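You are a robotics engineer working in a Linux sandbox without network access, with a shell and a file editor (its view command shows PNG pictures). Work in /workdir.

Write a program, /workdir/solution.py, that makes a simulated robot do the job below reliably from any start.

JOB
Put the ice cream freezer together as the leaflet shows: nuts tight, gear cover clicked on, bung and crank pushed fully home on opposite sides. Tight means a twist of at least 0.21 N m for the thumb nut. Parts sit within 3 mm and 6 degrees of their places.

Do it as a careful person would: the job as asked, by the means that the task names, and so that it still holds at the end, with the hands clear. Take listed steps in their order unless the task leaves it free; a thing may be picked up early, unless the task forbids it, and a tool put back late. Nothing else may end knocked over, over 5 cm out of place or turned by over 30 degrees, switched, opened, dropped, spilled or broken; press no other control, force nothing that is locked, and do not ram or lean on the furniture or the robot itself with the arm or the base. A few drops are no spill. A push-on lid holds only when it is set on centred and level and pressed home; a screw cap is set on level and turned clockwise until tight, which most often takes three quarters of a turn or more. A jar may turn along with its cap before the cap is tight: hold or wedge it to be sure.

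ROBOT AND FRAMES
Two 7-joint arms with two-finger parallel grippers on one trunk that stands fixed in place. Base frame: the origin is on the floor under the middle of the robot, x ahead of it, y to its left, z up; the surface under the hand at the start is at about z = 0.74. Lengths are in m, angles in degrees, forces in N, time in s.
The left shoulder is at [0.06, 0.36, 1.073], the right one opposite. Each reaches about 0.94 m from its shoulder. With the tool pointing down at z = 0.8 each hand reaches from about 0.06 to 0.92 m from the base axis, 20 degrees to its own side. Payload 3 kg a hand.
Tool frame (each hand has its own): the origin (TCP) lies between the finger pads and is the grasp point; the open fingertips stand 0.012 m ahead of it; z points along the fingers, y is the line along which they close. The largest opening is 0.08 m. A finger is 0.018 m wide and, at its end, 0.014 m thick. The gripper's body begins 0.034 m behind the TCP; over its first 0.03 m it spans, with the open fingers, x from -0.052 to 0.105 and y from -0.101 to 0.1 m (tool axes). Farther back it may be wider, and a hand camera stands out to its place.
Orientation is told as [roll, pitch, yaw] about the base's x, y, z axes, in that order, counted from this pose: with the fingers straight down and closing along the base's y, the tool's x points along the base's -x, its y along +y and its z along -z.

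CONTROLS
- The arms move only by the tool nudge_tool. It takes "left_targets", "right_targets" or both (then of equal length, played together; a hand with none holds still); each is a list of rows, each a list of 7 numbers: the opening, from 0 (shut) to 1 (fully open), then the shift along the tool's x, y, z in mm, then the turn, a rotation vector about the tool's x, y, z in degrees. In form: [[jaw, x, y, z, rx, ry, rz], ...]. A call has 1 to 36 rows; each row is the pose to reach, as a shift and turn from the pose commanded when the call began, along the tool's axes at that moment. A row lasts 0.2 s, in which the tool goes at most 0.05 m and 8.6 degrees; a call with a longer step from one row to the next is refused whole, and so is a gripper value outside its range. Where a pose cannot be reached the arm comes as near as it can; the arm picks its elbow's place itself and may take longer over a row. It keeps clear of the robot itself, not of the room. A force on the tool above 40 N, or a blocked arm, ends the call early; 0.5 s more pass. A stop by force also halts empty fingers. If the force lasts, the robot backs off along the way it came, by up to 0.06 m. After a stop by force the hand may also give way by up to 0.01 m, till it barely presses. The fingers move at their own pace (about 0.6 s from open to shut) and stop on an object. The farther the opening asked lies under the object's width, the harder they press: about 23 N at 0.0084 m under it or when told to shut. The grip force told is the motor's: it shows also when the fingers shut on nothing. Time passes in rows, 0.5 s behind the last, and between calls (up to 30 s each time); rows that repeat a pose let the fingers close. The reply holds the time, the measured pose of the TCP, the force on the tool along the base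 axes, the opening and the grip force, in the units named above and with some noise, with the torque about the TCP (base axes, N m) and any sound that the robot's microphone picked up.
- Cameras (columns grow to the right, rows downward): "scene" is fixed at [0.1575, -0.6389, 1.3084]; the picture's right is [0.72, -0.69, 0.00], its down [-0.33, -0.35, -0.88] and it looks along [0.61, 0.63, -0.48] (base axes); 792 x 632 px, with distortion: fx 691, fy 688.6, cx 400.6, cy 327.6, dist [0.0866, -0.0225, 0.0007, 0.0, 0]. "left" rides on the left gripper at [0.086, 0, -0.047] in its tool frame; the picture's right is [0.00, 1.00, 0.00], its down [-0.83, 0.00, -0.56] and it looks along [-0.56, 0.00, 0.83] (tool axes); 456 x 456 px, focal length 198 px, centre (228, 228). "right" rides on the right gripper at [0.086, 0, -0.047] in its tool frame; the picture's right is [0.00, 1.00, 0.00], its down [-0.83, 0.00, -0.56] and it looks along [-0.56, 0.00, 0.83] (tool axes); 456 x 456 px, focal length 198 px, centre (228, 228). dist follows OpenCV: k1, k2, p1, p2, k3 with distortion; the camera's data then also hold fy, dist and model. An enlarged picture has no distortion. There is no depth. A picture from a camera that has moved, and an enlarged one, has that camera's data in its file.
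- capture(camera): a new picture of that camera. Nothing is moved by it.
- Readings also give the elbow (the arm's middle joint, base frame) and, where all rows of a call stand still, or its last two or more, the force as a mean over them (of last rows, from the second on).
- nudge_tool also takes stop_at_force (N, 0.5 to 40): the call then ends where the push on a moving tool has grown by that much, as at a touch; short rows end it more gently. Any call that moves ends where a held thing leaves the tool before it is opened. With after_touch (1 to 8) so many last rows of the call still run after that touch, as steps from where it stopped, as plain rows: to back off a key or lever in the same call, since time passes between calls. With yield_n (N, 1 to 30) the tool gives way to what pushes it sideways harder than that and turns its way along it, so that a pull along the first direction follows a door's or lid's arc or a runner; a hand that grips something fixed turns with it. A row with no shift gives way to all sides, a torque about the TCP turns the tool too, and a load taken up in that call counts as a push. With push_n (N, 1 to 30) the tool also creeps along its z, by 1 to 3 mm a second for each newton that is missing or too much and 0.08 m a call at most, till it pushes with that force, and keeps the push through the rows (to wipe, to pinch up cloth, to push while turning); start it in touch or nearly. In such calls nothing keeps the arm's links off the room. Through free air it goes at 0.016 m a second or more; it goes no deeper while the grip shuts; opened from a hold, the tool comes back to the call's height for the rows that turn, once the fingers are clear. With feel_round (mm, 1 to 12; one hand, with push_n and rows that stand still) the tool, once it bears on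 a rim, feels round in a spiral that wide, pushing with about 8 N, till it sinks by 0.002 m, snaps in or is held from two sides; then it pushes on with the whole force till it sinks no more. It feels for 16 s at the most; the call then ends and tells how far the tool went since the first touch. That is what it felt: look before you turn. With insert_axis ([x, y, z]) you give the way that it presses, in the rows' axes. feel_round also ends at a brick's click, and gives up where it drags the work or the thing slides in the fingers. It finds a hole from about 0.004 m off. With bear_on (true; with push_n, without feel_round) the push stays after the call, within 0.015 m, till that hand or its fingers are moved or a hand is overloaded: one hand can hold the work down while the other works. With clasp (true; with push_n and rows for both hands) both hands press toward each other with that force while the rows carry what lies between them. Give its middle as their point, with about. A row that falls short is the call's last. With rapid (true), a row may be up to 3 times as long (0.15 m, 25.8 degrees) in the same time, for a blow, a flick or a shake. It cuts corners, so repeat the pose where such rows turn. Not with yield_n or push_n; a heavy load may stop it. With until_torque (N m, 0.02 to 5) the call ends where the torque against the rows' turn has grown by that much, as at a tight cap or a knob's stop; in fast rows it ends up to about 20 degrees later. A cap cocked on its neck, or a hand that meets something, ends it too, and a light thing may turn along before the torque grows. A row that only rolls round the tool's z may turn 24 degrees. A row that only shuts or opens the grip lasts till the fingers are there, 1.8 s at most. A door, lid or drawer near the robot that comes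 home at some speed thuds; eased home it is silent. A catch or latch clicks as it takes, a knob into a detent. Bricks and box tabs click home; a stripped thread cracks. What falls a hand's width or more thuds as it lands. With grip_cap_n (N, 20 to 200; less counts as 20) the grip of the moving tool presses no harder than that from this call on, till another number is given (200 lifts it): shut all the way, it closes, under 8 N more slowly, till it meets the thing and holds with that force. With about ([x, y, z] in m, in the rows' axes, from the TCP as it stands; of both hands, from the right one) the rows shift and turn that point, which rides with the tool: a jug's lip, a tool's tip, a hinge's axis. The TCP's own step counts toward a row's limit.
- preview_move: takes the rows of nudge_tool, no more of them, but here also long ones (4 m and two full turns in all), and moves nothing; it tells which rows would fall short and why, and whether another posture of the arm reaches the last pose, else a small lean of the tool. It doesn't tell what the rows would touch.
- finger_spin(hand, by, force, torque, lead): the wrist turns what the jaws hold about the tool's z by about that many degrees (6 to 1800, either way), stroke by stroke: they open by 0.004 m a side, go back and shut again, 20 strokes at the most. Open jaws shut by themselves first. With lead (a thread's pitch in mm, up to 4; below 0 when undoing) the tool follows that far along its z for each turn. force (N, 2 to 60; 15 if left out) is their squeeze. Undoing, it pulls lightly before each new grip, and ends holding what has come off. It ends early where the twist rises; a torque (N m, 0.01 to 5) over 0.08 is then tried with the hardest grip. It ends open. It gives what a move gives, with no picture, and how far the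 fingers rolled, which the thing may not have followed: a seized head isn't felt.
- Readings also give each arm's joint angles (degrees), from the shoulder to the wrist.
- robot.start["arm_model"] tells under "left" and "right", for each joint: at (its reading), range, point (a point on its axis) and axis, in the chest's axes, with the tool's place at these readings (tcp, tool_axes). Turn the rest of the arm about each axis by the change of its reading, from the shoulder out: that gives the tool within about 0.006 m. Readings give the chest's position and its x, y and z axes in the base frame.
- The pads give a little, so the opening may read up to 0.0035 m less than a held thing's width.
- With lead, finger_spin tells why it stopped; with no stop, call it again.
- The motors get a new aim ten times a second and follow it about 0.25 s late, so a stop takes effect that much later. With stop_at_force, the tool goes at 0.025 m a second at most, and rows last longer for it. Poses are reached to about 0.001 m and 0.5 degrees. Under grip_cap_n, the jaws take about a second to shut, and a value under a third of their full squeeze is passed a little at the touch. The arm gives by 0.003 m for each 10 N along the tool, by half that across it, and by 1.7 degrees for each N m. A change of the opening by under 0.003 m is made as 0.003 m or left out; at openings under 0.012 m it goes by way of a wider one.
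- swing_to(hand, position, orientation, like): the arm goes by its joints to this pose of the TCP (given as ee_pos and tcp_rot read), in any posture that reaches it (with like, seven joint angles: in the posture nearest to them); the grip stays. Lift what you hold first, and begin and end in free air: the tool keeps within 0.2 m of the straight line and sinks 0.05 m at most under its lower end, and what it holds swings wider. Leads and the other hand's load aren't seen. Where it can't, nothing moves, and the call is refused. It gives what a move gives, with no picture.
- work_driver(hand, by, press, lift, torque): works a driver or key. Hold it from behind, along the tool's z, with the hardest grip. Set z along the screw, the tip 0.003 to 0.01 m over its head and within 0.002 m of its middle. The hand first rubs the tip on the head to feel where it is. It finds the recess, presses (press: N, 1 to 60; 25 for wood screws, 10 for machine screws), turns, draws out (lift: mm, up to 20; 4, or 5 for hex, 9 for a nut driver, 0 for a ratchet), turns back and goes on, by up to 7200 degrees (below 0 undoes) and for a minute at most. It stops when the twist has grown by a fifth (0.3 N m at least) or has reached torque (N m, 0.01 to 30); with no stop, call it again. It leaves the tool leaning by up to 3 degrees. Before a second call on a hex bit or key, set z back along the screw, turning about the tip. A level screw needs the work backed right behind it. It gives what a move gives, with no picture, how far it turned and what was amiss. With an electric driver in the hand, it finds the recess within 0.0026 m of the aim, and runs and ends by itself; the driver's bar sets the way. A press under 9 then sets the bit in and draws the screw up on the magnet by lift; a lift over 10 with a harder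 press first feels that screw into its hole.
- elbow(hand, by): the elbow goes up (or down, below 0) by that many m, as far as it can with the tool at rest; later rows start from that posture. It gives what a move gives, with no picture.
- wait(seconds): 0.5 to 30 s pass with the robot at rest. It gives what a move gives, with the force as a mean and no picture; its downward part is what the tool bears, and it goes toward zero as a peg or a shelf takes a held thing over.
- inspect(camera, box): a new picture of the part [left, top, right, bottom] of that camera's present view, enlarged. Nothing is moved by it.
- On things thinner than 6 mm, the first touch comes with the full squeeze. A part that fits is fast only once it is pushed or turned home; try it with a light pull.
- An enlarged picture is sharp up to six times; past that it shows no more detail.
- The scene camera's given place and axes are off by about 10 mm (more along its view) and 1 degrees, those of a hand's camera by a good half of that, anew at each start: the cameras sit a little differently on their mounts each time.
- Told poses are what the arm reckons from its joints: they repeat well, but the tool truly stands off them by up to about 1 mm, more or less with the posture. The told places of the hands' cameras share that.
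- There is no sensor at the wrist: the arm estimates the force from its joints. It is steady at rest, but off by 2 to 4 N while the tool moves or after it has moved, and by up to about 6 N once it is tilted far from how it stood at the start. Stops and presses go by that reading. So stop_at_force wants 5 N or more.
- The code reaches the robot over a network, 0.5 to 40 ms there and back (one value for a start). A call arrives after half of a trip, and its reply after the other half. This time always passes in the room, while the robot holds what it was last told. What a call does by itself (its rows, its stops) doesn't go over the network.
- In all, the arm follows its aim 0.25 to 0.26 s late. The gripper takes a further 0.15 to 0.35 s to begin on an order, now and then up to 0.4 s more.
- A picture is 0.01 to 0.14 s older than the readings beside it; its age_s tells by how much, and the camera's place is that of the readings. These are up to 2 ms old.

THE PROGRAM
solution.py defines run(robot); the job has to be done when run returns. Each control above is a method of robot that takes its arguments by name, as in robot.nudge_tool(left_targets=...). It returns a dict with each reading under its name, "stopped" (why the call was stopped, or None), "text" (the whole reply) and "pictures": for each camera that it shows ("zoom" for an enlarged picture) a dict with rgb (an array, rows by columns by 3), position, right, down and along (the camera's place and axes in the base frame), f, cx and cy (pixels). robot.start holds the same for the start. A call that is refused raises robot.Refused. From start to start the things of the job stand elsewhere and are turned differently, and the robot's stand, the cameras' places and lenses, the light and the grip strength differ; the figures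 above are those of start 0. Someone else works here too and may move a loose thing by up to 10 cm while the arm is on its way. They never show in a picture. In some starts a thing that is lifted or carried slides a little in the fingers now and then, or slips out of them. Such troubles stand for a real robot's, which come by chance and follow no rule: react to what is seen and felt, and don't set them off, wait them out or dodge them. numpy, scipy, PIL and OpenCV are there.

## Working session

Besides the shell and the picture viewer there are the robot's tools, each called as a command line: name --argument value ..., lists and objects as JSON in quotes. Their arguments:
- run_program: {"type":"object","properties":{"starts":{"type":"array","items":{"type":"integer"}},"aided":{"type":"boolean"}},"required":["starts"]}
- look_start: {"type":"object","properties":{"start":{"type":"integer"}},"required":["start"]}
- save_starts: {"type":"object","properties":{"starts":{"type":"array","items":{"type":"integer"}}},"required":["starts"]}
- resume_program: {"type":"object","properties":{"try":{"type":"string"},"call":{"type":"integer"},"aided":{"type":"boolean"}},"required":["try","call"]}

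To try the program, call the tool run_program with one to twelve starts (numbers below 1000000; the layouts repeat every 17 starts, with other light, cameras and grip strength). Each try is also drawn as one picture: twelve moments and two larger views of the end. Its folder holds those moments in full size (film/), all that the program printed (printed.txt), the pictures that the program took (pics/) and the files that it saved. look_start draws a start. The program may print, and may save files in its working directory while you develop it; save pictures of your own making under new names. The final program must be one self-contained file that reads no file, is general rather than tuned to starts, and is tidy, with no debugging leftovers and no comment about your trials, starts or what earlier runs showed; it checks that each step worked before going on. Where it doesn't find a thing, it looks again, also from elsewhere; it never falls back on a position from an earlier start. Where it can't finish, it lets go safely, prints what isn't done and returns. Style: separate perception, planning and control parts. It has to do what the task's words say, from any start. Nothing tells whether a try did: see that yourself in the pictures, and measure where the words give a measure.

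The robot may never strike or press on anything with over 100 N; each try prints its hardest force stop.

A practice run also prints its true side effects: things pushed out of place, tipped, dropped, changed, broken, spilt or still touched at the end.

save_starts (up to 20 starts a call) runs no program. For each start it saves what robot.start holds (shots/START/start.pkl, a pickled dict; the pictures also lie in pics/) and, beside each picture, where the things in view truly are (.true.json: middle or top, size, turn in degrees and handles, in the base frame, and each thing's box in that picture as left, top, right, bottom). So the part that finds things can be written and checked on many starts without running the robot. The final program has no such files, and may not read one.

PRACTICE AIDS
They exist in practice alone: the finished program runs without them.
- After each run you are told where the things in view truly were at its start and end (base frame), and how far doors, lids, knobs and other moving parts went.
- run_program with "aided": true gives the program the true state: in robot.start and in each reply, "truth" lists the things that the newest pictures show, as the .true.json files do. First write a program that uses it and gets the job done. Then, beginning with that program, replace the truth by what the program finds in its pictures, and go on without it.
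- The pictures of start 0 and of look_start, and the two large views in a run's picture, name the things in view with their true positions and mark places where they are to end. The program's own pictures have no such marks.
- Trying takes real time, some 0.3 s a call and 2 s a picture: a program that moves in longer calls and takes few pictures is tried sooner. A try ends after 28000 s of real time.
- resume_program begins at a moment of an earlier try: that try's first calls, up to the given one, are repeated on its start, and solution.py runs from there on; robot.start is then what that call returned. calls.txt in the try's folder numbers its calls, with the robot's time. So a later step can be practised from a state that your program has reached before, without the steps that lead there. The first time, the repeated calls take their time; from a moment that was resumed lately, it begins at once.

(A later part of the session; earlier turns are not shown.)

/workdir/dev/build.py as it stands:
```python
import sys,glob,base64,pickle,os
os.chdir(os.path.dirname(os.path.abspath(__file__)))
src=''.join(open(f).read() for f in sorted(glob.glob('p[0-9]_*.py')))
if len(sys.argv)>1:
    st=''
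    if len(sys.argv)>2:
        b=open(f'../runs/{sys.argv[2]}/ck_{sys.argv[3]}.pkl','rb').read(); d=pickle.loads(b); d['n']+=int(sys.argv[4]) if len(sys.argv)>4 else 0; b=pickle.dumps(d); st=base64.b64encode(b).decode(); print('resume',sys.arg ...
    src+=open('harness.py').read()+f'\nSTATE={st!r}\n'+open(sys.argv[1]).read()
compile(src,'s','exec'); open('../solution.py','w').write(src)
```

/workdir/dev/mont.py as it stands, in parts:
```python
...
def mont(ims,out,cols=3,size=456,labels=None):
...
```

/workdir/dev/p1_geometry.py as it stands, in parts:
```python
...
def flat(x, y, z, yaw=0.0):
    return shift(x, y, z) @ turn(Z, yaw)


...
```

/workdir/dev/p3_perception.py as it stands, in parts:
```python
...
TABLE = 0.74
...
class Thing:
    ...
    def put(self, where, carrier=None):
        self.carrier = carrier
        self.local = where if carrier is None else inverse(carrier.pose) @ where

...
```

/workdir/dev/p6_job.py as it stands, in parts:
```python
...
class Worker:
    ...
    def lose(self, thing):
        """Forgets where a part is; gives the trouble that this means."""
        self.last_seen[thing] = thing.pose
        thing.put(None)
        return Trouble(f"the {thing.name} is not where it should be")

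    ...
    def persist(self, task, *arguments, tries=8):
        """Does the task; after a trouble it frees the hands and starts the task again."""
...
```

run_program --starts '[105,106,107,108,109,110,111,112,113,114,115,116]'

```text
start 105: the program ran to its end; ended at 1065 s after 574 calls; force stops 0; side effects: none; picture: runs/056_start105/film.png
truly, at the start (base frame, m): wooden freezer tub middle [0.774, 0.088, 0.839], turned -111.0 degrees; cream can middle [0.799, 0.3, 0.81], turned -89.0 degrees; dasher middle [0.789, 0.439, 0.841], turned -63.0 degrees; can lid middle [0.629, 0.34, 0.754], turned -104.0 degrees; gear frame middle [0.775, -0.149, 0.755], turned -90.0 degrees; drive gear middle [0.621, 0.471, 0.751], turned -99.0 degrees; freezer crank middle [0.654, -0.267, 0.752], turned -114.0 degrees; wooden bung middle [0.596, 0.151, 0.75], turned -85.0 degrees; gear cover middle [0.867, -0.292, 0.761], turned -9.0 degrees; thumb nut middle [0.554, 0.076, 0.747], turned 2.0 degrees; thumb nut middle [0.56, -0.007, 0.747], turned -6.0 degrees
truly, at the end (base frame, m): wooden freezer tub middle [0.677, 0.058, 0.839], turned -135.0 degrees; cream can middle [0.68, 0.059, 0.824], turned -104.0 degrees; dasher middle [0.68, 0.06, 0.855], turned -135.0 degrees; can lid middle [0.68, 0.06, 0.9], turned -97.0 degrees; gear frame middle [0.655, 0.035, 0.933], turned -135.0 degrees; drive gear middle [0.681, 0.06, 0.939], turned -136.0 degrees; freezer crank middle [0.585, -0.033, 0.903], turned -135.0 degrees; wooden bung middle [0.757, 0.137, 0.845], turned -135.0 degrees; thumb nut middle [0.606, 0.133, 0.935], turned -24.0 degrees; thumb nut middle [0.753, -0.014, 0.935], turned 0.0 degrees
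The freezer is put together.

start 106: the program ran to its end; ended at 1006 s after 527 calls; force stops 0; side effects: none; picture: runs/056_start106/film.png
truly, at the start (base frame, m): wooden freezer tub middle [0.771, 0.109, 0.839], turned -82.0 degrees; cream can middle [0.822, 0.306, 0.81], turned -95.0 degrees; dasher middle [0.837, 0.444, 0.841], turned -95.0 degrees; can lid middle [0.671, 0.331, 0.754], turned -94.0 degrees; gear frame middle [0.807, -0.126, 0.755], turned -92.0 degrees; drive gear middle [0.701, 0.479, 0.751], turned -73.0 degrees; freezer crank middle [0.719, -0.28, 0.752], turned -100.0 degrees; wooden bung middle [0.598, 0.237, 0.75], turned -123.0 degrees; gear cover middle [0.921, -0.296, 0.761], turned -22.0 degrees; thumb nut middle [0.579, 0.151, 0.747], turned 18.0 degrees; thumb nut middle [0.567, 0.065, 0.747], turned 16.0 degrees
truly, at the end (base frame, m): wooden freezer tub middle [0.674, 0.061, 0.839], turned -132.0 degrees; cream can middle [0.676, 0.062, 0.824], turned -107.0 degrees; dasher middle [0.675, 0.062, 0.855], turned -132.0 degrees; can lid middle [0.676, 0.062, 0.9], turned -94.0 degrees; gear frame middle [0.653, 0.037, 0.933], turned -132.0 degrees; drive gear middle [0.675, 0.061, 0.939], turned -43.0 degrees; freezer crank middle [0.587, -0.035, 0.903], turned -132.0 degrees; wooden bung middle [0.75, 0.144, 0.845], turned -132.0 degrees; gear cover middle [0.676, 0.062, 0.956], turned -34.0 degrees; thumb nut middle [0.599, 0.133, 0.935], turned 13.0 degrees; thumb nut middle [0.753, -0.007, 0.935], turned 9.0 degrees
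The freezer is put together.

start 107: the program ran to its end; ended at 645 s after 314 calls; force stops 0; side effects: ic nut1 on the floor; ic crank on the floor; picture: runs/056_start107/film.png
truly, at the start (base frame, m): wooden freezer tub middle [0.802, 0.079, 0.839], turned -81.0 degrees; cream can middle [0.832, 0.298, 0.81], turned -65.0 degrees; dasher middle [0.884, 0.461, 0.841], turned -87.0 degrees; can lid middle [0.668, 0.359, 0.754], turned -102.0 degrees; gear frame middle [0.775, -0.149, 0.755], turned -90.0 degrees; drive gear middle [0.7, 0.482, 0.751], turned -89.0 degrees; freezer crank middle [0.663, -0.269, 0.752], turned -65.0 degrees; wooden bung middle [0.689, 0.26, 0.75], turned -119.0 degrees; gear cover middle [0.843, -0.307, 0.761], turned 7.0 degrees; thumb nut middle [0.568, 0.171, 0.747], turned -16.0 degrees; thumb nut middle [0.589, -0.025, 0.747], turned -21.0 degrees
truly, at the end (base frame, m): wooden freezer tub middle [0.667, 0.056, 0.839], turned -129.0 degrees; cream can middle [0.67, 0.058, 0.824], turned -60.0 degrees; dasher middle [0.669, 0.057, 0.855], turned -128.0 degrees; can lid middle [0.669, 0.058, 0.9], turned -96.0 degrees; gear frame middle [0.648, 0.032, 0.933], turned -128.0 degrees; drive gear middle [0.7, 0.482, 0.751], turned -89.0 degrees; freezer crank middle [0.246, -0.589, 0.012], turned -152.0 degrees; wooden bung middle [0.737, 0.144, 0.845], turned -129.0 degrees; gear cover middle [0.843, -0.307, 0.761], turned 7.0 degrees; thumb nut middle [0.731, 0.3, 0.747], turned -22.0 degrees; thumb nut middle [0.383, -0.492, 0.007], turned -134.0 degrees
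Stopped: no clear way for the right hand. Not done: first nut, second nut, gear, cover, crank.

start 108: the program ran to its end; ended at 993 s after 542 calls; force stops 0; side effects: none; picture: runs/056_start108/film.png
truly, at the start (base frame, m): wooden freezer tub middle [0.765, 0.087, 0.839], turned -103.0 degrees; cream can middle [0.816, 0.3, 0.81], turned -71.0 degrees; dasher middle [0.91, 0.447, 0.841], turned -118.0 degrees; can lid middle [0.681, 0.3, 0.754], turned -86.0 degrees; gear frame middle [0.775, -0.149, 0.755], turned -90.0 degrees; drive gear middle [0.62, 0.436, 0.751], turned -95.0 degrees; freezer crank middle [0.608, -0.152, 0.752], turned -93.0 degrees; wooden bung middle [0.598, 0.29, 0.75], turned -99.0 degrees; gear cover middle [0.846, -0.301, 0.761], turned -4.0 degrees; thumb nut middle [0.566, 0.124, 0.747], turned -12.0 degrees; thumb nut middle [0.593, 0.008, 0.747], turned -19.0 degrees
truly, at the end (base frame, m): wooden freezer tub middle [0.677, 0.059, 0.839], turned -135.0 degrees; cream can middle [0.679, 0.061, 0.824], turned -70.0 degrees; can lid middle [0.679, 0.061, 0.9], turned -85.0 degrees; gear frame middle [0.655, 0.036, 0.933], turned -135.0 degrees; freezer crank middle [0.586, -0.033, 0.903], turned -135.0 degrees; gear cover middle [0.68, 0.06, 0.956], turned -5.0 degrees; thumb nut middle [0.606, 0.134, 0.935], turned -39.0 degrees; thumb nut middle [0.753, -0.013, 0.935], turned -46.0 degrees
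The freezer is put together.

start 109: the program ran to its end; ended at 1021 s after 553 calls; force stops 0; side effects: none; picture: runs/056_start109/film.png
truly, at the start (base frame, m): wooden freezer tub middle [0.772, 0.095, 0.839], turned -85.0 degrees; cream can middle [0.821, 0.287, 0.81], turned -95.0 degrees; dasher middle [0.909, 0.438, 0.841], turned -80.0 degrees; can lid middle [0.691, 0.303, 0.754], turned -83.0 degrees; gear frame middle [0.825, -0.127, 0.755], turned -93.0 degrees; drive gear middle [0.671, 0.443, 0.751], turned -125.0 degrees; freezer crank middle [0.631, -0.285, 0.752], turned -94.0 degrees; wooden bung middle [0.594, 0.246, 0.75], turned -81.0 degrees; gear cover middle [0.788, -0.313, 0.761], turned -25.0 degrees; thumb nut middle [0.557, 0.179, 0.747], turned -6.0 degrees; thumb nut middle [0.576, -0.015, 0.747], turned 32.0 degrees
truly, at the end (base frame, m): wooden freezer tub middle [0.678, 0.059, 0.839], turned -135.0 degrees; cream can middle [0.681, 0.061, 0.824], turned -94.0 degrees; dasher middle [0.681, 0.061, 0.855], turned -136.0 degrees; can lid middle [0.681, 0.062, 0.9], turned -97.0 degrees; gear frame middle [0.657, 0.036, 0.933], turned -135.0 degrees; drive gear middle [0.68, 0.061, 0.939], turned -136.0 degrees; freezer crank middle [0.588, -0.033, 0.903], turned -135.0 degrees; wooden bung middle [0.757, 0.139, 0.845], turned -135.0 degrees; gear cover middle [0.681, 0.061, 0.956], turned -26.0 degrees; thumb nut middle [0.606, 0.134, 0.935], turned -31.0 degrees; thumb nut middle [0.755, -0.012, 0.935], turned -1.0 degrees
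The freezer is put together.

start 110: the program ran to its end; ended at 990 s after 533 calls; force stops 0; side effects: none; picture: runs/056_start110/film.png
truly, at the start (base frame, m): wooden freezer tub middle [0.751, 0.118, 0.839], turned -88.0 degrees; cream can middle [0.815, 0.307, 0.81], turned -95.0 degrees; dasher middle [0.755, 0.465, 0.841], turned -71.0 degrees; can lid middle [0.612, 0.324, 0.754], turned -88.0 degrees; gear frame middle [0.763, -0.119, 0.755], turned -95.0 degrees; drive gear middle [0.615, 0.467, 0.751], turned -78.0 degrees; freezer crank middle [0.672, -0.289, 0.752], turned -108.0 degrees; wooden bung middle [0.586, 0.189, 0.75], turned -67.0 degrees; gear cover middle [0.842, -0.271, 0.761], turned 15.0 degrees; thumb nut middle [0.567, 0.135, 0.747], turned 17.0 degrees; thumb nut middle [0.555, 0.08, 0.747], turned 3.0 degrees
truly, at the end (base frame, m): wooden freezer tub middle [0.674, 0.056, 0.839], turned -134.0 degrees; cream can middle [0.676, 0.059, 0.824], turned -93.0 degrees; dasher middle [0.677, 0.058, 0.855], turned -134.0 degrees; can lid middle [0.676, 0.058, 0.9], turned -97.0 degrees; gear frame middle [0.653, 0.033, 0.933], turned -133.0 degrees; freezer crank middle [0.585, -0.038, 0.903], turned -133.0 degrees; wooden bung middle [0.752, 0.137, 0.845], turned -134.0 degrees; gear cover middle [0.676, 0.058, 0.956], turned 16.0 degrees; thumb nut middle [0.601, 0.13, 0.935], turned -41.0 degrees
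The freezer is put together.

start 111: the program ran to its end; ended at 1054 s after 567 calls; force stops 0; side effects: none; picture: runs/056_start111/film.png
truly, at the start (base frame, m): wooden freezer tub middle [0.805, 0.082, 0.839], turned -97.0 degrees; cream can middle [0.951, 0.278, 0.81], turned -92.0 degrees; dasher middle [0.778, 0.322, 0.841], turned -83.0 degrees; can lid middle [0.649, 0.325, 0.754], turned -96.0 degrees; gear frame middle [0.775, -0.149, 0.755], turned -90.0 degrees; drive gear middle [0.57, 0.434, 0.751], turned -92.0 degrees; freezer crank middle [0.709, -0.24, 0.752], turned -63.0 degrees; wooden bung middle [0.561, 0.25, 0.75], turned -100.0 degrees; gear cover middle [0.839, -0.3, 0.761], turned 3.0 degrees; thumb nut middle [0.558, 0.128, 0.747], turned -11.0 degrees; thumb nut middle [0.614, 0.124, 0.747], turned 11.0 degrees; dasher block middle [0.778, 0.322, 0.751], turned -83.0 degrees
truly, at the end (base frame, m): wooden freezer tub middle [0.676, 0.058, 0.839], turned -134.0 degrees; cream can middle [0.678, 0.06, 0.824], turned -122.0 degrees; can lid middle [0.678, 0.06, 0.9], turned -97.0 degrees; gear frame middle [0.655, 0.035, 0.933], turned -134.0 degrees; freezer crank middle [0.586, -0.035, 0.903], turned -134.0 degrees; wooden bung middle [0.754, 0.139, 0.845], turned -134.0 degrees; gear cover middle [0.679, 0.059, 0.956], turned 3.0 degrees; thumb nut middle [0.604, 0.133, 0.935], turned -15.0 degrees; thumb nut middle [0.752, -0.012, 0.935], turned -43.0 degrees
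The freezer is put together.

start 112: the program ran to its end; ended at 1059 s after 547 calls; force stops 0; side effects: none; picture: runs/056_start112/film.png
truly, at the start (base frame, m): wooden freezer tub middle [0.794, 0.096, 0.839], turned -75.0 degrees; cream can middle [0.801, 0.306, 0.81], turned -92.0 degrees; dasher middle [0.784, 0.479, 0.841], turned -116.0 degrees; can lid middle [0.678, 0.329, 0.754], turned -98.0 degrees; gear frame middle [0.749, -0.135, 0.755], turned -89.0 degrees; drive gear middle [0.567, 0.42, 0.751], turned -93.0 degrees; freezer crank middle [0.713, -0.326, 0.752], turned -122.0 degrees; wooden bung middle [0.614, 0.133, 0.75], turned -72.0 degrees; gear cover middle [0.882, -0.268, 0.761], turned -8.0 degrees; thumb nut middle [0.579, 0.184, 0.747], turned -2.0 degrees; thumb nut middle [0.575, 0.062, 0.747], turned -24.0 degrees
truly, at the end (base frame, m): wooden freezer tub middle [0.675, 0.062, 0.839], turned -132.0 degrees; cream can middle [0.677, 0.064, 0.824], turned -89.0 degrees; can lid middle [0.677, 0.065, 0.9], turned -94.0 degrees; gear frame middle [0.654, 0.039, 0.933], turned -132.0 degrees; freezer crank middle [0.588, -0.033, 0.903], turned -133.0 degrees; gear cover middle [0.677, 0.064, 0.956], turned -6.0 degrees; thumb nut middle [0.6, 0.134, 0.935], turned -33.0 degrees; thumb nut middle [0.754, -0.006, 0.935], turned -44.0 degrees
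The freezer is put together.

start 113: the program ran to its end; ended at 1088 s after 562 calls; force stops 0; side effects: none; picture: runs/056_start113/film.png
truly, at the start (base frame, m): wooden freezer tub middle [0.752, 0.082, 0.839], turned -84.0 degrees; cream can middle [0.775, 0.306, 0.81], turned -105.0 degrees; dasher middle [0.791, 0.455, 0.841], turned -116.0 degrees; can lid middle [0.631, 0.356, 0.754], turned -95.0 degrees; gear frame middle [0.767, -0.137, 0.755], turned -87.0 degrees; drive gear middle [0.631, 0.467, 0.751], turned -81.0 degrees; freezer crank middle [0.694, -0.236, 0.752], turned -113.0 degrees; wooden bung middle [0.559, 0.254, 0.75], turned -93.0 degrees; gear cover middle [0.854, -0.298, 0.761], turned 25.0 degrees; thumb nut middle [0.681, 0.245, 0.747], turned 2.0 degrees; thumb nut middle [0.577, 0.106, 0.747], turned -31.0 degrees
truly, at the end (base frame, m): wooden freezer tub middle [0.678, 0.059, 0.839], turned -138.0 degrees; cream can middle [0.681, 0.061, 0.824], turned -107.0 degrees; dasher middle [0.68, 0.061, 0.855], turned -138.0 degrees; can lid middle [0.68, 0.061, 0.9], turned -100.0 degrees; gear frame middle [0.655, 0.038, 0.933], turned -138.0 degrees; drive gear middle [0.681, 0.062, 0.939], turned -48.0 degrees; freezer crank middle [0.582, -0.028, 0.903], turned -138.0 degrees; wooden bung middle [0.762, 0.134, 0.845], turned -138.0 degrees; gear cover middle [0.68, 0.061, 0.956], turned 22.0 degrees; thumb nut middle [0.611, 0.138, 0.935], turned -27.0 degrees; thumb nut middle [0.75, -0.017, 0.935], turned -51.0 degrees
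The freezer is put together.

start 114: the program ran to its end; ended at 1017 s after 543 calls; force stops 0; side effects: none; picture: runs/056_start114/film.png
truly, at the start (base frame, m): wooden freezer tub middle [0.788, 0.062, 0.839], turned -85.0 degrees; cream can middle [0.792, 0.278, 0.81], turned -82.0 degrees; dasher middle [0.877, 0.457, 0.841], turned -81.0 degrees; can lid middle [0.656, 0.347, 0.754], turned -91.0 degrees; gear frame middle [0.775, -0.149, 0.755], turned -90.0 degrees; drive gear middle [0.766, 0.49, 0.751], turned -78.0 degrees; freezer crank middle [0.672, -0.167, 0.752], turned -103.0 degrees; wooden bung middle [0.643, 0.228, 0.75], turned -100.0 degrees; gear cover middle [0.823, -0.313, 0.761], turned -12.0 degrees; thumb nut middle [0.62, 0.128, 0.747], turned -3.0 degrees; thumb nut middle [0.59, 0.077, 0.747], turned 32.0 degrees
truly, at the end (base frame, m): wooden freezer tub middle [0.675, 0.057, 0.839], turned -135.0 degrees; cream can middle [0.677, 0.059, 0.824], turned -82.0 degrees; can lid middle [0.678, 0.058, 0.9], turned -98.0 degrees; gear frame middle [0.654, 0.034, 0.933], turned -135.0 degrees; freezer crank middle [0.585, -0.036, 0.903], turned -135.0 degrees; gear cover middle [0.678, 0.058, 0.956], turned -12.0 degrees; thumb nut middle [0.603, 0.132, 0.935], turned -89.0 degrees; thumb nut middle [0.751, -0.014, 0.935], turned 16.0 degrees
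The freezer is put together.

start 115: the program ran to its end; ended at 1259 s after 663 calls; force stops 0; side effects: none; picture: runs/056_start115/film.png
truly, at the start (base frame, m): wooden freezer tub middle [0.787, 0.097, 0.839], turned -79.0 degrees; cream can middle [0.802, 0.298, 0.81], turned -99.0 degrees; dasher middle [0.822, 0.452, 0.841], turned -75.0 degrees; can lid middle [0.642, 0.351, 0.754], turned -72.0 degrees; gear frame middle [0.667, -0.161, 0.755], turned -98.0 degrees; drive gear middle [0.634, 0.474, 0.751], turned -91.0 degrees; freezer crank middle [0.628, -0.272, 0.752], turned -73.0 degrees; wooden bung middle [0.557, 0.244, 0.75], turned -108.0 degrees; gear cover middle [0.78, -0.322, 0.761], turned -15.0 degrees; thumb nut middle [0.605, 0.116, 0.747], turned -9.0 degrees; thumb nut middle [0.577, 0.002, 0.747], turned 3.0 degrees
truly, at the end (base frame, m): wooden freezer tub middle [0.676, 0.055, 0.839], turned -136.0 degrees; cream can middle [0.678, 0.056, 0.824], turned -101.0 degrees; dasher middle [0.678, 0.056, 0.855], turned -136.0 degrees; can lid middle [0.678, 0.056, 0.9], turned -71.0 degrees; gear frame middle [0.654, 0.033, 0.933], turned -136.0 degrees; drive gear middle [0.678, 0.055, 0.939], turned -136.0 degrees; freezer crank middle [0.583, -0.035, 0.903], turned -136.0 degrees; wooden bung middle [0.757, 0.133, 0.845], turned -137.0 degrees; gear cover middle [0.678, 0.057, 0.956], turned -16.0 degrees; thumb nut middle [0.606, 0.132, 0.935], turned -11.0 degrees; thumb nut middle [0.75, -0.018, 0.935], turned -28.0 degrees
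The freezer is put together.

start 116: the program ran to its end; ended at 1123 s after 620 calls; force stops 0; side effects: none; picture: runs/056_start116/film.png
truly, at the start (base frame, m): wooden freezer tub middle [0.792, 0.074, 0.839], turned -102.0 degrees; cream can middle [0.818, 0.277, 0.81], turned -95.0 degrees; dasher middle [0.839, 0.441, 0.841], turned -96.0 degrees; can lid middle [0.685, 0.32, 0.754], turned -75.0 degrees; gear frame middle [0.775, -0.149, 0.755], turned -90.0 degrees; drive gear middle [0.621, 0.459, 0.751], turned -113.0 degrees; freezer crank middle [0.628, -0.245, 0.752], turned -64.0 degrees; wooden bung middle [0.568, 0.257, 0.75], turned -78.0 degrees; gear cover middle [0.869, -0.308, 0.761], turned -8.0 degrees; thumb nut middle [0.569, 0.148, 0.747], turned 3.0 degrees; thumb nut middle [0.611, 0.053, 0.747], turned 26.0 degrees
truly, at the end (base frame, m): wooden freezer tub middle [0.677, 0.064, 0.839], turned -139.0 degrees; cream can middle [0.679, 0.066, 0.824], turned -98.0 degrees; dasher middle [0.679, 0.067, 0.855], turned -139.0 degrees; can lid middle [0.678, 0.066, 0.9], turned -80.0 degrees; gear frame middle [0.653, 0.043, 0.933], turned -139.0 degrees; drive gear middle [0.678, 0.067, 0.939], turned -138.0 degrees; freezer crank middle [0.579, -0.021, 0.903], turned -139.0 degrees; wooden bung middle [0.762, 0.138, 0.845], turned -139.0 degrees; gear cover middle [0.678, 0.066, 0.956], turned -11.0 degrees; thumb nut middle [0.611, 0.144, 0.935], turned -27.0 degrees; thumb nut middle [0.747, -0.013, 0.935], turned 24.0 degrees
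The freezer is put together.
```

View /workdir/runs/056_start105/film.png

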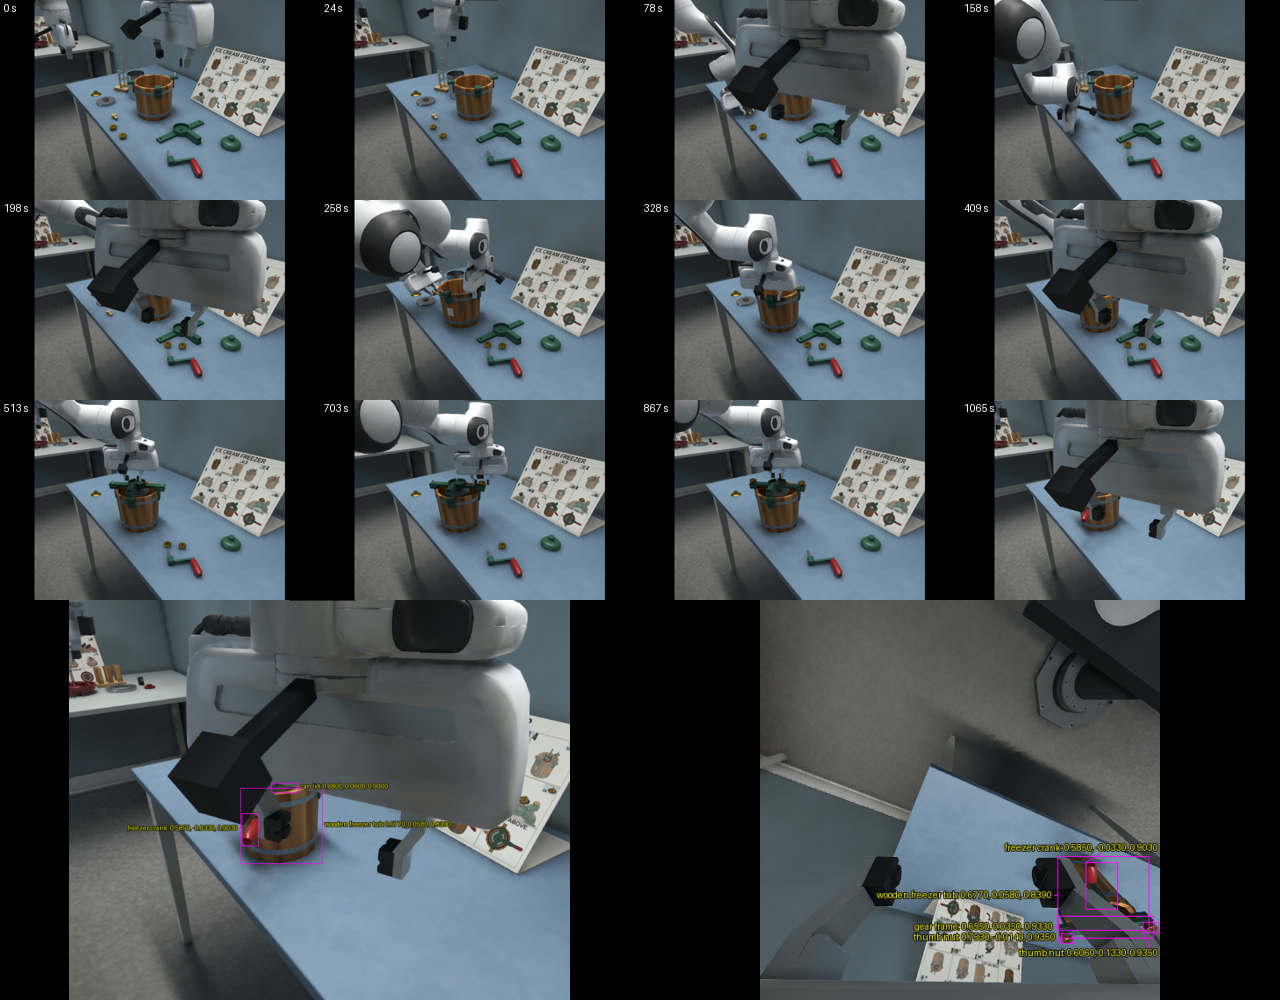

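View /workdir/runs/056_start107/film.png

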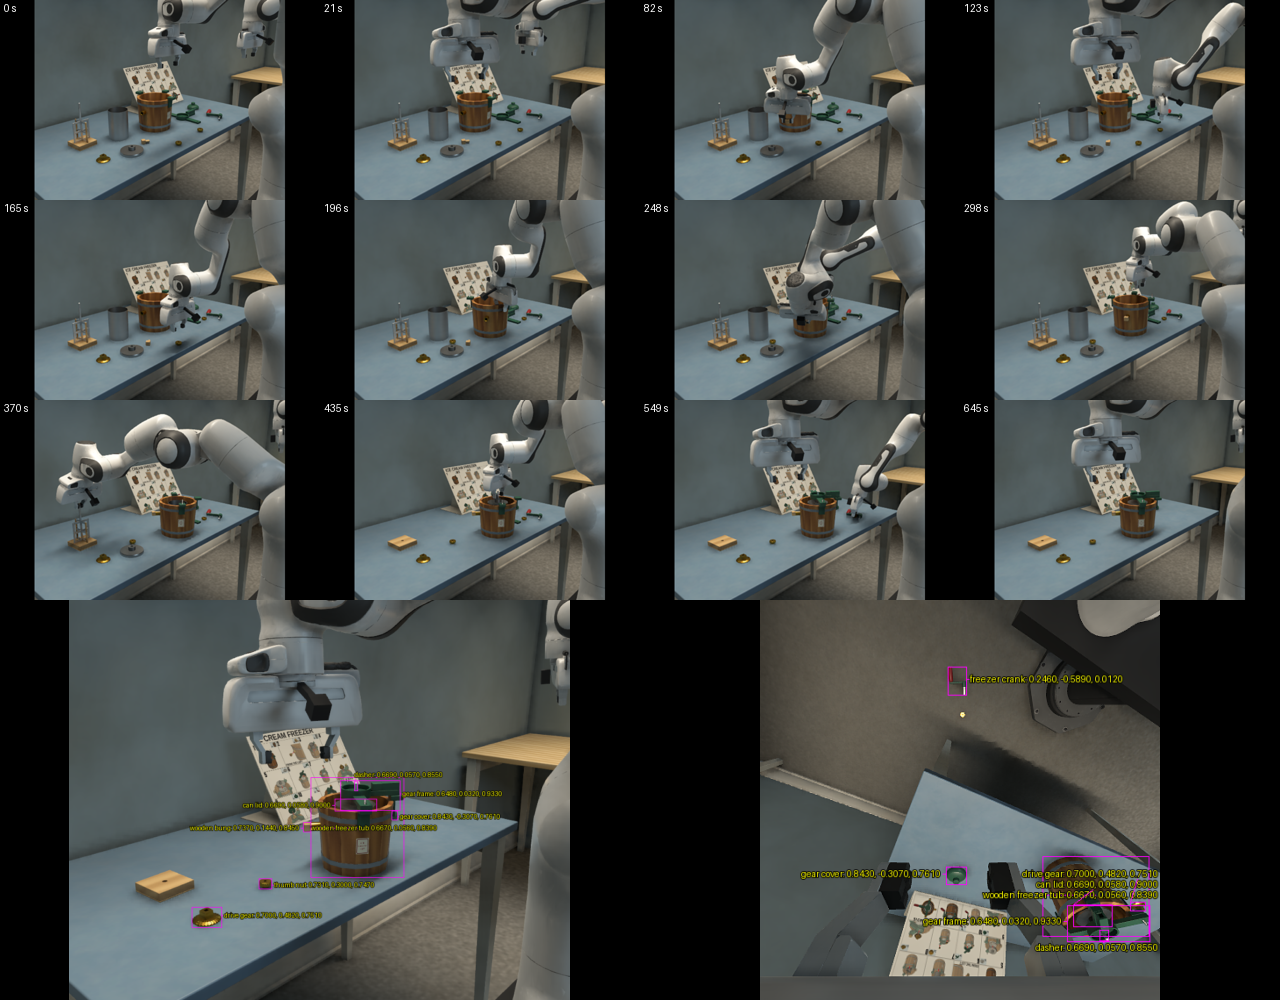

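```bash
cd /workdir/runs/056_start107; ls; ls pics | wc -l; ls film; tail -75 calls.txt | cut -c1-260
```

```text
calls.txt
film
film.png
pics
printed.txt
solution.py
160
00_0s.png
01_21s.png
02_82s.png
03_123s.png
04_165s.png
05_196s.png
06_248s.png
07_298s.png
08_370s.png
09_435s.png
10_549s.png
11_645s.png
240 482.6 s inspect
241 484.1 s nudge_tool
242 485.4 s nudge_tool
243 485.4 s inspect
244 485.5 s inspect
245 486.4 s nudge_tool
246 491.0 s nudge_tool
247 492.7 s nudge_tool
248 493.6 s nudge_tool
249 494.6 s nudge_tool
250 496.1 s nudge_tool
251 496.2 s inspect
252 496.2 s inspect
253 498.5 s nudge_tool
254 509.7 s nudge_tool
255 509.8 s inspect
256 510.8 s nudge_tool
257 512.4 s nudge_tool
258 513.2 s nudge_tool
259 514.5 s nudge_tool
260 515.7 s nudge_tool
261 516.8 s nudge_tool
262 516.8 s inspect
263 518.7 s nudge_tool
264 520.2 s wait
265 521.4 s nudge_tool
266 522.7 s nudge_tool
267 524.1 s nudge_tool
268 524.9 s elbow
269 527.4 s nudge_tool
270 527.4 s capture
271 531.0 s nudge_tool
272 531.0 s capture
273 533.1 s nudge_tool
274 538.9 s nudge_tool
275 538.9 s inspect
276 541.7 s nudge_tool
277 541.7 s inspect
278 546.7 s nudge_tool
279 546.7 s inspect
280 547.7 s nudge_tool
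281 549.4 s nudge_tool
282 550.2 s nudge_tool
283 555.9 s nudge_tool
284 557.0 s nudge_tool
285 558.2 s nudge_tool
286 558.2 s inspect
287 563.6 s nudge_tool
288 564.3 s nudge_tool
289 564.4 s inspect
290 564.4 s inspect
291 565.9 s nudge_tool
292 566.0 s inspect
293 566.0 s inspect
294 568.1 s wait
295 569.2 s nudge_tool
296 574.0 s nudge_tool
297 578.0 s nudge_tool
298 578.0 s capture
299 581.6 s nudge_tool
300 581.6 s capture
301 587.8 s nudge_tool
302 589.2 s elbow
303 593.6 s wait
304 598.0 s wait
305 602.2 s wait
306 606.6 s wait
307 611.0 s wait
308 615.4 s wait
309 620.0 s wait
310 638.9 s nudge_tool
311 640.3 s nudge_tool
312 641.2 s nudge_tool
313 642.3 s nudge_tool
314 645.3 s nudge_tool
```

```bash
cd /workdir/dev; cat mont.py; cat > pm.py <<'E'
import sys,glob; from PIL import Image,ImageDraw; from mont import mont
run,sel,cols,size=sys.argv[1:5]; fs=sorted(glob.glob(f'../runs/{run}/pics/*.png'),key=lambda f:int(f.split('/')[-1].split('_')[0]))
a,b=sel.split(':'); fs=fs[int(a) if a else None:int(b) if b else None]; ims=[]
for f in fs:
    im=Image.open(f).convert('RGB'); ImageDraw.Draw(im).text((3,3),f.split('/')[-1],fill=(255,255,0)); ims.append(im)
mont(ims,sys.argv[5] if len(sys.argv)>5 else '/tmp/a.png',int(cols),int(size)); print([f.split('/')[-1] for f in fs])
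E
python3 pm.py 056_start107 -15: 5 390; python3 pm.py 056_start105 -14: 7 270 /tmp/b.png
```

```text
import pickle, sys, numpy as np
from PIL import Image, ImageDraw
def mont(ims,out,cols=3,size=456,labels=None):
    rows=(len(ims)+cols-1)//cols
    W=Image.new('RGB',(size*cols,size*rows))
    for i,a in enumerate(ims):
        im=Image.fromarray(a) if isinstance(a,np.ndarray) else a
        k=size/max(im.size); im=im.resize((int(im.size[0]*k),int(im.size[1]*k)),Image.LANCZOS)
        if labels: ImageDraw.Draw(im).text((3,3),str(labels[i]),fill=(255,255,0))
        W.paste(im,(size*(i%cols),size*(i//cols)))
    W.save(out)
if __name__=='__main__':
    S=pickle.load(open(sys.argv[1],'rb'))
    idx=[int(x) for x in sys.argv[3].split(',')] if ',' in sys.argv[3] else range(*map(int,sys.argv[3].split(':')))
    idx=[i for i in idx if i<len(S)]
    mont([S[i]['pic']['rgb'] for i in idx],sys.argv[2],cols=int(sys.argv[4]) if len(sys.argv)>4 else 3,size=int(sys.argv[5]) if len(sys.argv)>5 else 456,labels=[f"{i} {S[i]['tag']}" for i in idx])
    print(len(S))
['285_zoom.png', '288_zoom.png', '295_zoom.png', '304_right.png', '306_right.png', '309_zoom.png', '311_zoom.png', '313_zoom.png', '321_zoom.png', '324_zoom.png', '325_zoom.png', '327_zoom.png', '328_zoom.png', '333_left.png', '336_left.png']
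['553_zoom.png', '554_zoom.png', '568_zoom.png', '569_zoom.png', '574_zoom.png', '577_zoom.png', '580_zoom.png', '587_zoom.png', '593_zoom.png', '594_zoom.png', '597_zoom.png', '598_zoom.png', '616_zoom.png', '617_zoom.png']
```

View /tmp/a.png

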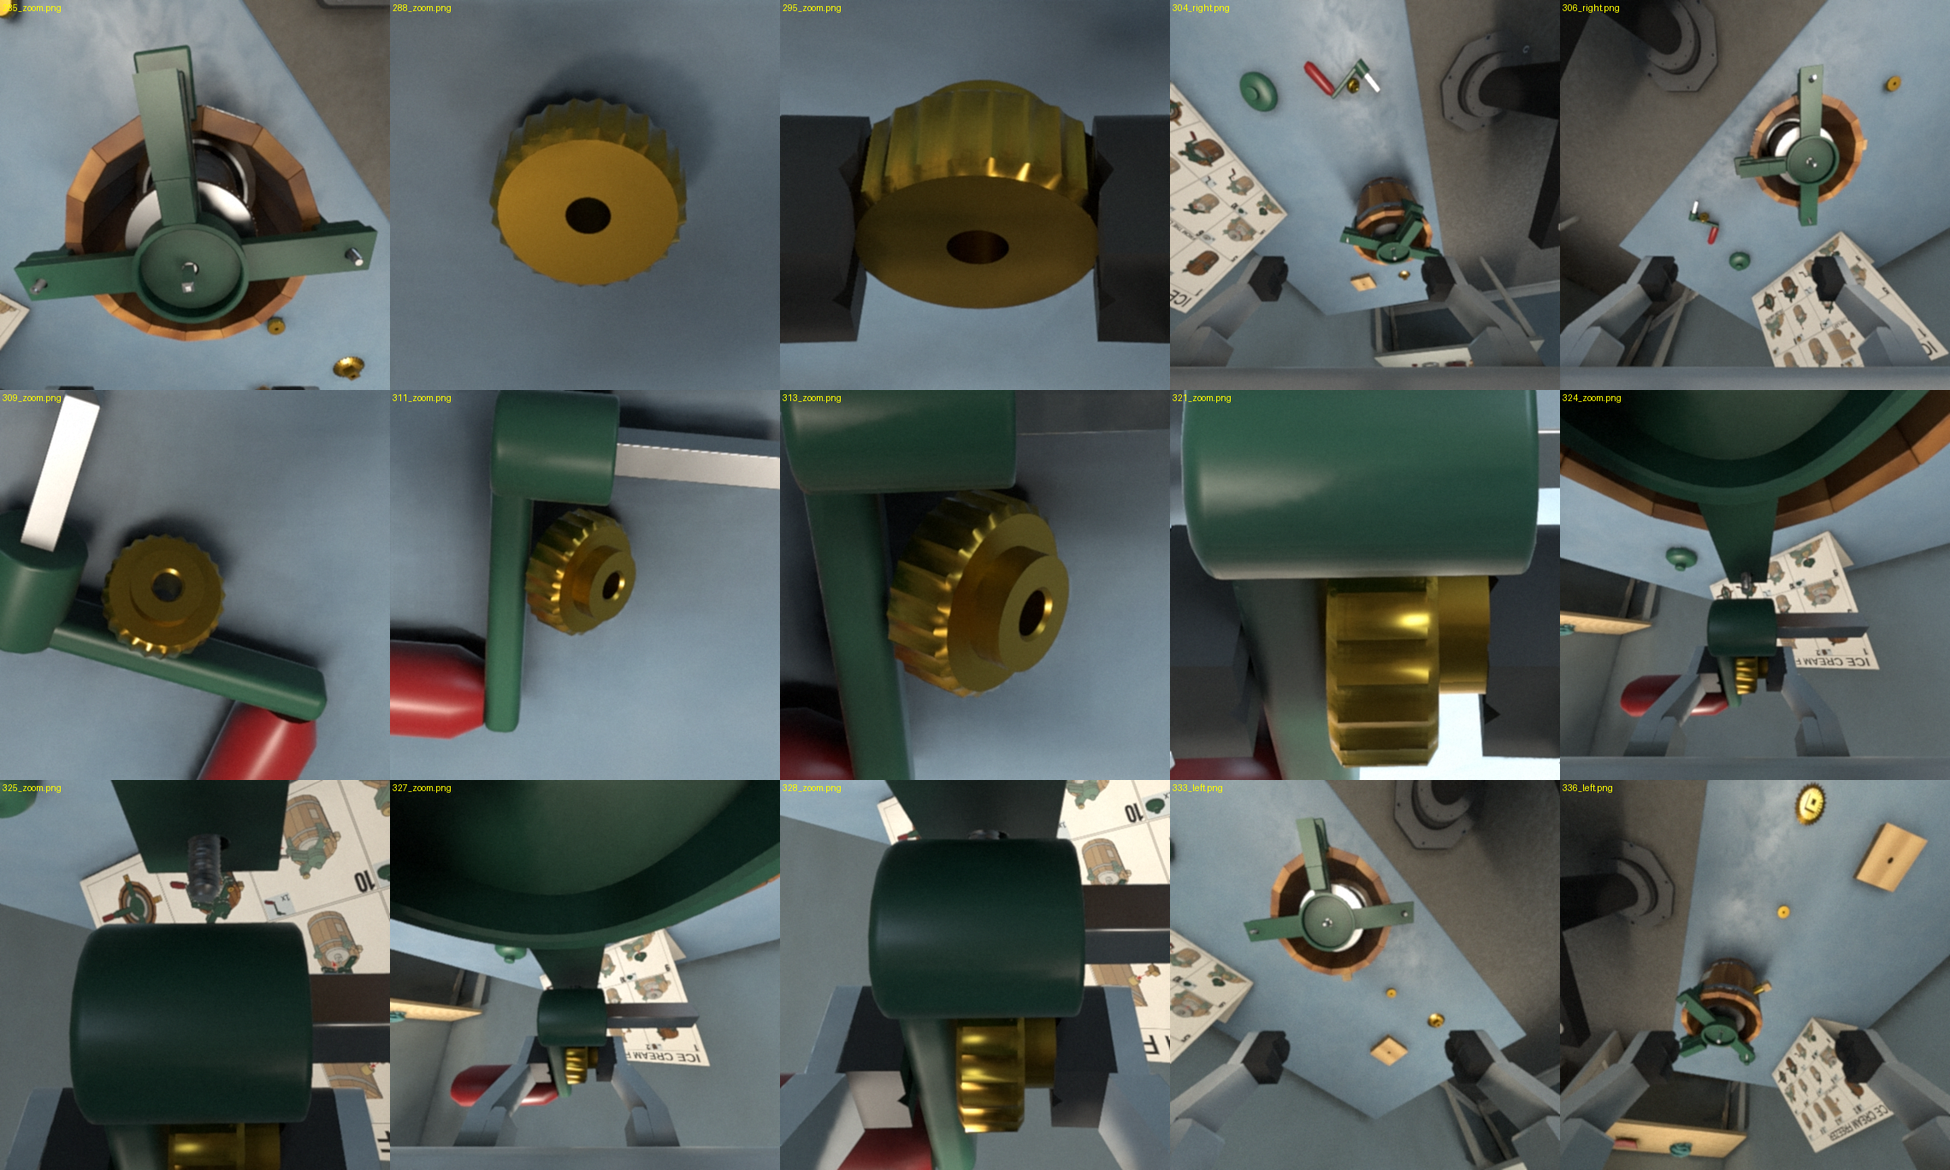

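View /tmp/b.png

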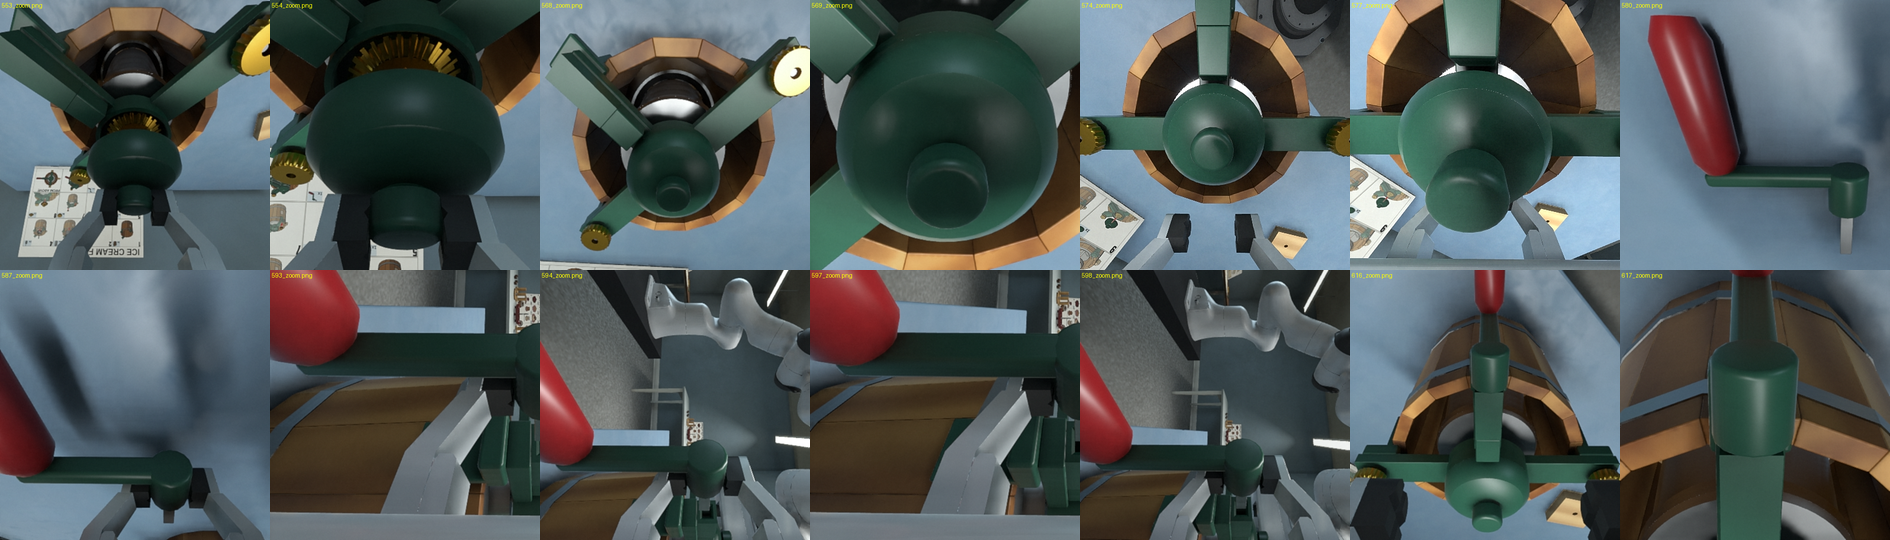

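```bash
cd /workdir/dev; cat x.py; python3 build.py x.py; cat ../runs/056_start107/pics/313_zoom.json
```

```text
def experiment(j):
    j.build()
{"position": [0.5686, -0.2973, 0.8609], "right": [-0.4429, 0.8892, 0.1146], "down": [0.6929, 0.2583, 0.6731], "along": [0.5689, 0.3775, -0.7306], "f": 1186.9, "cx": 348.0, "cy": 258.0, "age_s": 0.041}
```

run_program --starts '[107]'

```text
start 107: the program ran to its end; ended at 987 s after 517 calls; force stops 0; side effects: none; picture: runs/057_start107/film.png
truly, at the start (base frame, m): wooden freezer tub middle [0.802, 0.079, 0.839], turned -81.0 degrees; cream can middle [0.832, 0.298, 0.81], turned -65.0 degrees; dasher middle [0.884, 0.461, 0.841], turned -87.0 degrees; can lid middle [0.668, 0.359, 0.754], turned -102.0 degrees; gear frame middle [0.775, -0.149, 0.755], turned -90.0 degrees; drive gear middle [0.7, 0.482, 0.751], turned -89.0 degrees; freezer crank middle [0.663, -0.269, 0.752], turned -65.0 degrees; wooden bung middle [0.689, 0.26, 0.75], turned -119.0 degrees; gear cover middle [0.843, -0.307, 0.761], turned 7.0 degrees; thumb nut middle [0.568, 0.171, 0.747], turned -16.0 degrees; thumb nut middle [0.589, -0.025, 0.747], turned -21.0 degrees
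truly, at the end (base frame, m): wooden freezer tub middle [0.676, 0.061, 0.839], turned -133.0 degrees; cream can middle [0.678, 0.062, 0.824], turned -64.0 degrees; can lid middle [0.679, 0.062, 0.9], turned -94.0 degrees; gear frame middle [0.655, 0.038, 0.933], turned -133.0 degrees; freezer crank middle [0.588, -0.033, 0.903], turned -133.0 degrees; wooden bung middle [0.753, 0.143, 0.845], turned -133.0 degrees; gear cover middle [0.678, 0.063, 0.956], turned 9.0 degrees; thumb nut middle [0.603, 0.134, 0.935], turned -40.0 degrees; thumb nut middle [0.754, -0.009, 0.935], turned -40.0 degrees
ALL DONE
```

```bash
cd /workdir/dev; cat build.py; ls ../runs/057_start107/ck_*; grep "DONE frame\|set_down\|agree tub" ../runs/057_start107/log.txt | cut -c1-140 | head -30
```

```text
import sys,glob,base64,pickle,os
os.chdir(os.path.dirname(os.path.abspath(__file__)))
src=''.join(open(f).read() for f in sorted(glob.glob('p[0-9]_*.py')))
if len(sys.argv)>1:
    st=''
    if len(sys.argv)>2:
        b=open(f'../runs/{sys.argv[2]}/ck_{sys.argv[3]}.pkl','rb').read(); d=pickle.loads(b); d['n']+=int(sys.argv[4]) if len(sys.argv)>4 else 0; b=pickle.dumps(d); st=base64.b64encode(b).decode(); print('resume',sys.argv[2],'call',pickle.loads(b)['n'])
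    src+=open('harness.py').read()+f'\nSTATE={st!r}\n'+open(sys.argv[1]).read()
compile(src,'s','exec'); open('../solution.py','w').write(src)
../runs/057_start107/ck_bung_20.pkl
../runs/057_start107/ck_can_133.pkl
../runs/057_start107/ck_cover_436.pkl
../runs/057_start107/ck_crank_467.pkl
../runs/057_start107/ck_dasher_172.pkl
../runs/057_start107/ck_firstnut_257.pkl
../runs/057_start107/ck_frame_228.pkl
../runs/057_start107/ck_gear_403.pkl
../runs/057_start107/ck_lid_195.pkl
../runs/057_start107/ck_recover_513.pkl
../runs/057_start107/ck_secondnut_327.pkl
## [32] set_down bung [672.1 256.6 740. ] rot [  0.    0.  -58.5]
## [51] set_down first nut [ 670. -180.  740.] rot [0. 0. 0.]
## [69] set_down second nut [770. 420. 740.] rot [0. 0. 0.]
#  agree tub [0.78 0.86]   [803.   81.9 740. ] rot [ -0.   -0.  -80.9] v13
#  agree tub [0.74 0.89]   [698.1  78.6 740. ] rot [ -0.   -0.  -58.8] v14
#  agree tub [0.7  0.86]   [697.6  77.9 740.8] rot [  0.   -0.1 -58.4] v15
#  agree tub [0.76 0.86]   [697.6  77.6 740.3] rot [  0.2  -0.3 -58.9] v16
#  agree tub [0.78 0.96]   [697.   78.3 738.4] rot [  0.    0.3 -58.9] v21
#  agree tub [0.88 0.92]   [697.4  78.1 740.7] rot [  0.1  -0.1 -58.6] v25
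#  agree tub [0.88 0.93]   [708.5  61.7 740.5] rot [ -0.    0.1 -60.2] v27
#  agree tub [0.71 0.83]   [707.6  62.6 740.5] rot [ -0.    0.1 -60.2] v31
#  agree tub [0.75 0.78]   [670.7  54.5 740. ] rot [  -0.    -0.  -133.8] v32
#  agree tub [0.83 0.71]   [671.3  54.1 740.3] rot [   0.     0.1 -134. ] v37
#  agree tub [0.83 0.8 ]   [671.1  53.8 740.3] rot [   0.1    0.  -134. ] v39
#  agree tub [0.89 0.7 ]   [671.6  54.1 740.2] rot [   0.2   -0.1 -133.7] v47
#  agree tub [0.84 0.87]   [671.6  54.8 740.3] rot [   0.2   -0.  -134. ] v51
#  agree tub [0.81 0.81]   [672.4  54.  740.7] rot [   0.1   -0.1 -133.9] v59
#  agree tub [0.84 0.85]   [672.3  54.4 740.2] rot [   0.1   -0.1 -133.8] v63
#  agree tub [0.79 0.76]   [670.8  54.  740.2] rot [   0.    0. -134.] v71
#  agree tub [0.85 0.74]   [670.8  54.  740.5] rot [  -0.     0.  -134.1] v75
#  agree tub [0.83 0.71]   [670.7  54.1 740.2] rot [   0.   -0. -134.] v77
## [257] DONE frame [ -0.1   0.4 178.3] rot [ 0.   0.1 -0.2] short 0.3 clicks 0
#  agree tub [0.86 0.79]   [671.5  53.9 740.7] rot [  -0.    -0.1 -134. ] v85
#  agree tub [0.84 0.72]   [671.9  53.  741. ] rot [   0.1   -0.1 -133.9] v91
#  agree tub [0.86 0.7 ]   [671.2  54.1 740.3] rot [   0.1   -0.  -134.2] v97
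#  agree tub [0.84 0.75]   [671.4  54.6 740.2] rot [   0.1    0.  -134.2] v105
#  agree tub [0.83 0.76]   [671.   55.1 740.4] rot [  -0.1    0.  -134.2] v111
#  agree tub [0.84 0.77]   [672.8  53.5 740. ] rot [   0.1   -0.  -133.9] v117
#  agree tub [0.83 0.72]   [672.4  54.  740.2] rot [   0.1   -0.1 -134. ] v125
#  agree tub [0.81 0.79]   [673.   54.4 740.1] rot [   0.1   -0.  -133.9] v129
```

```bash
cd /workdir/dev; cat > z.py <<'E'
LOOSE=True
def experiment(j):
    import warnings; warnings.simplefilter('ignore')
    sc=j.scene; n=sc['first nut']; n.put(flat(.68,-.19,TABLE)); j.lose(n); sc['second nut'].put(flat(.731,.3,TABLE))
    for h in j.hands.values(): h.opening=h.gap
    j.persist(j.fit,n,tries=1)
E
python3 build.py z.py 057_start107 firstnut_257 10
```

```text
resume 057_start107 call 267
```

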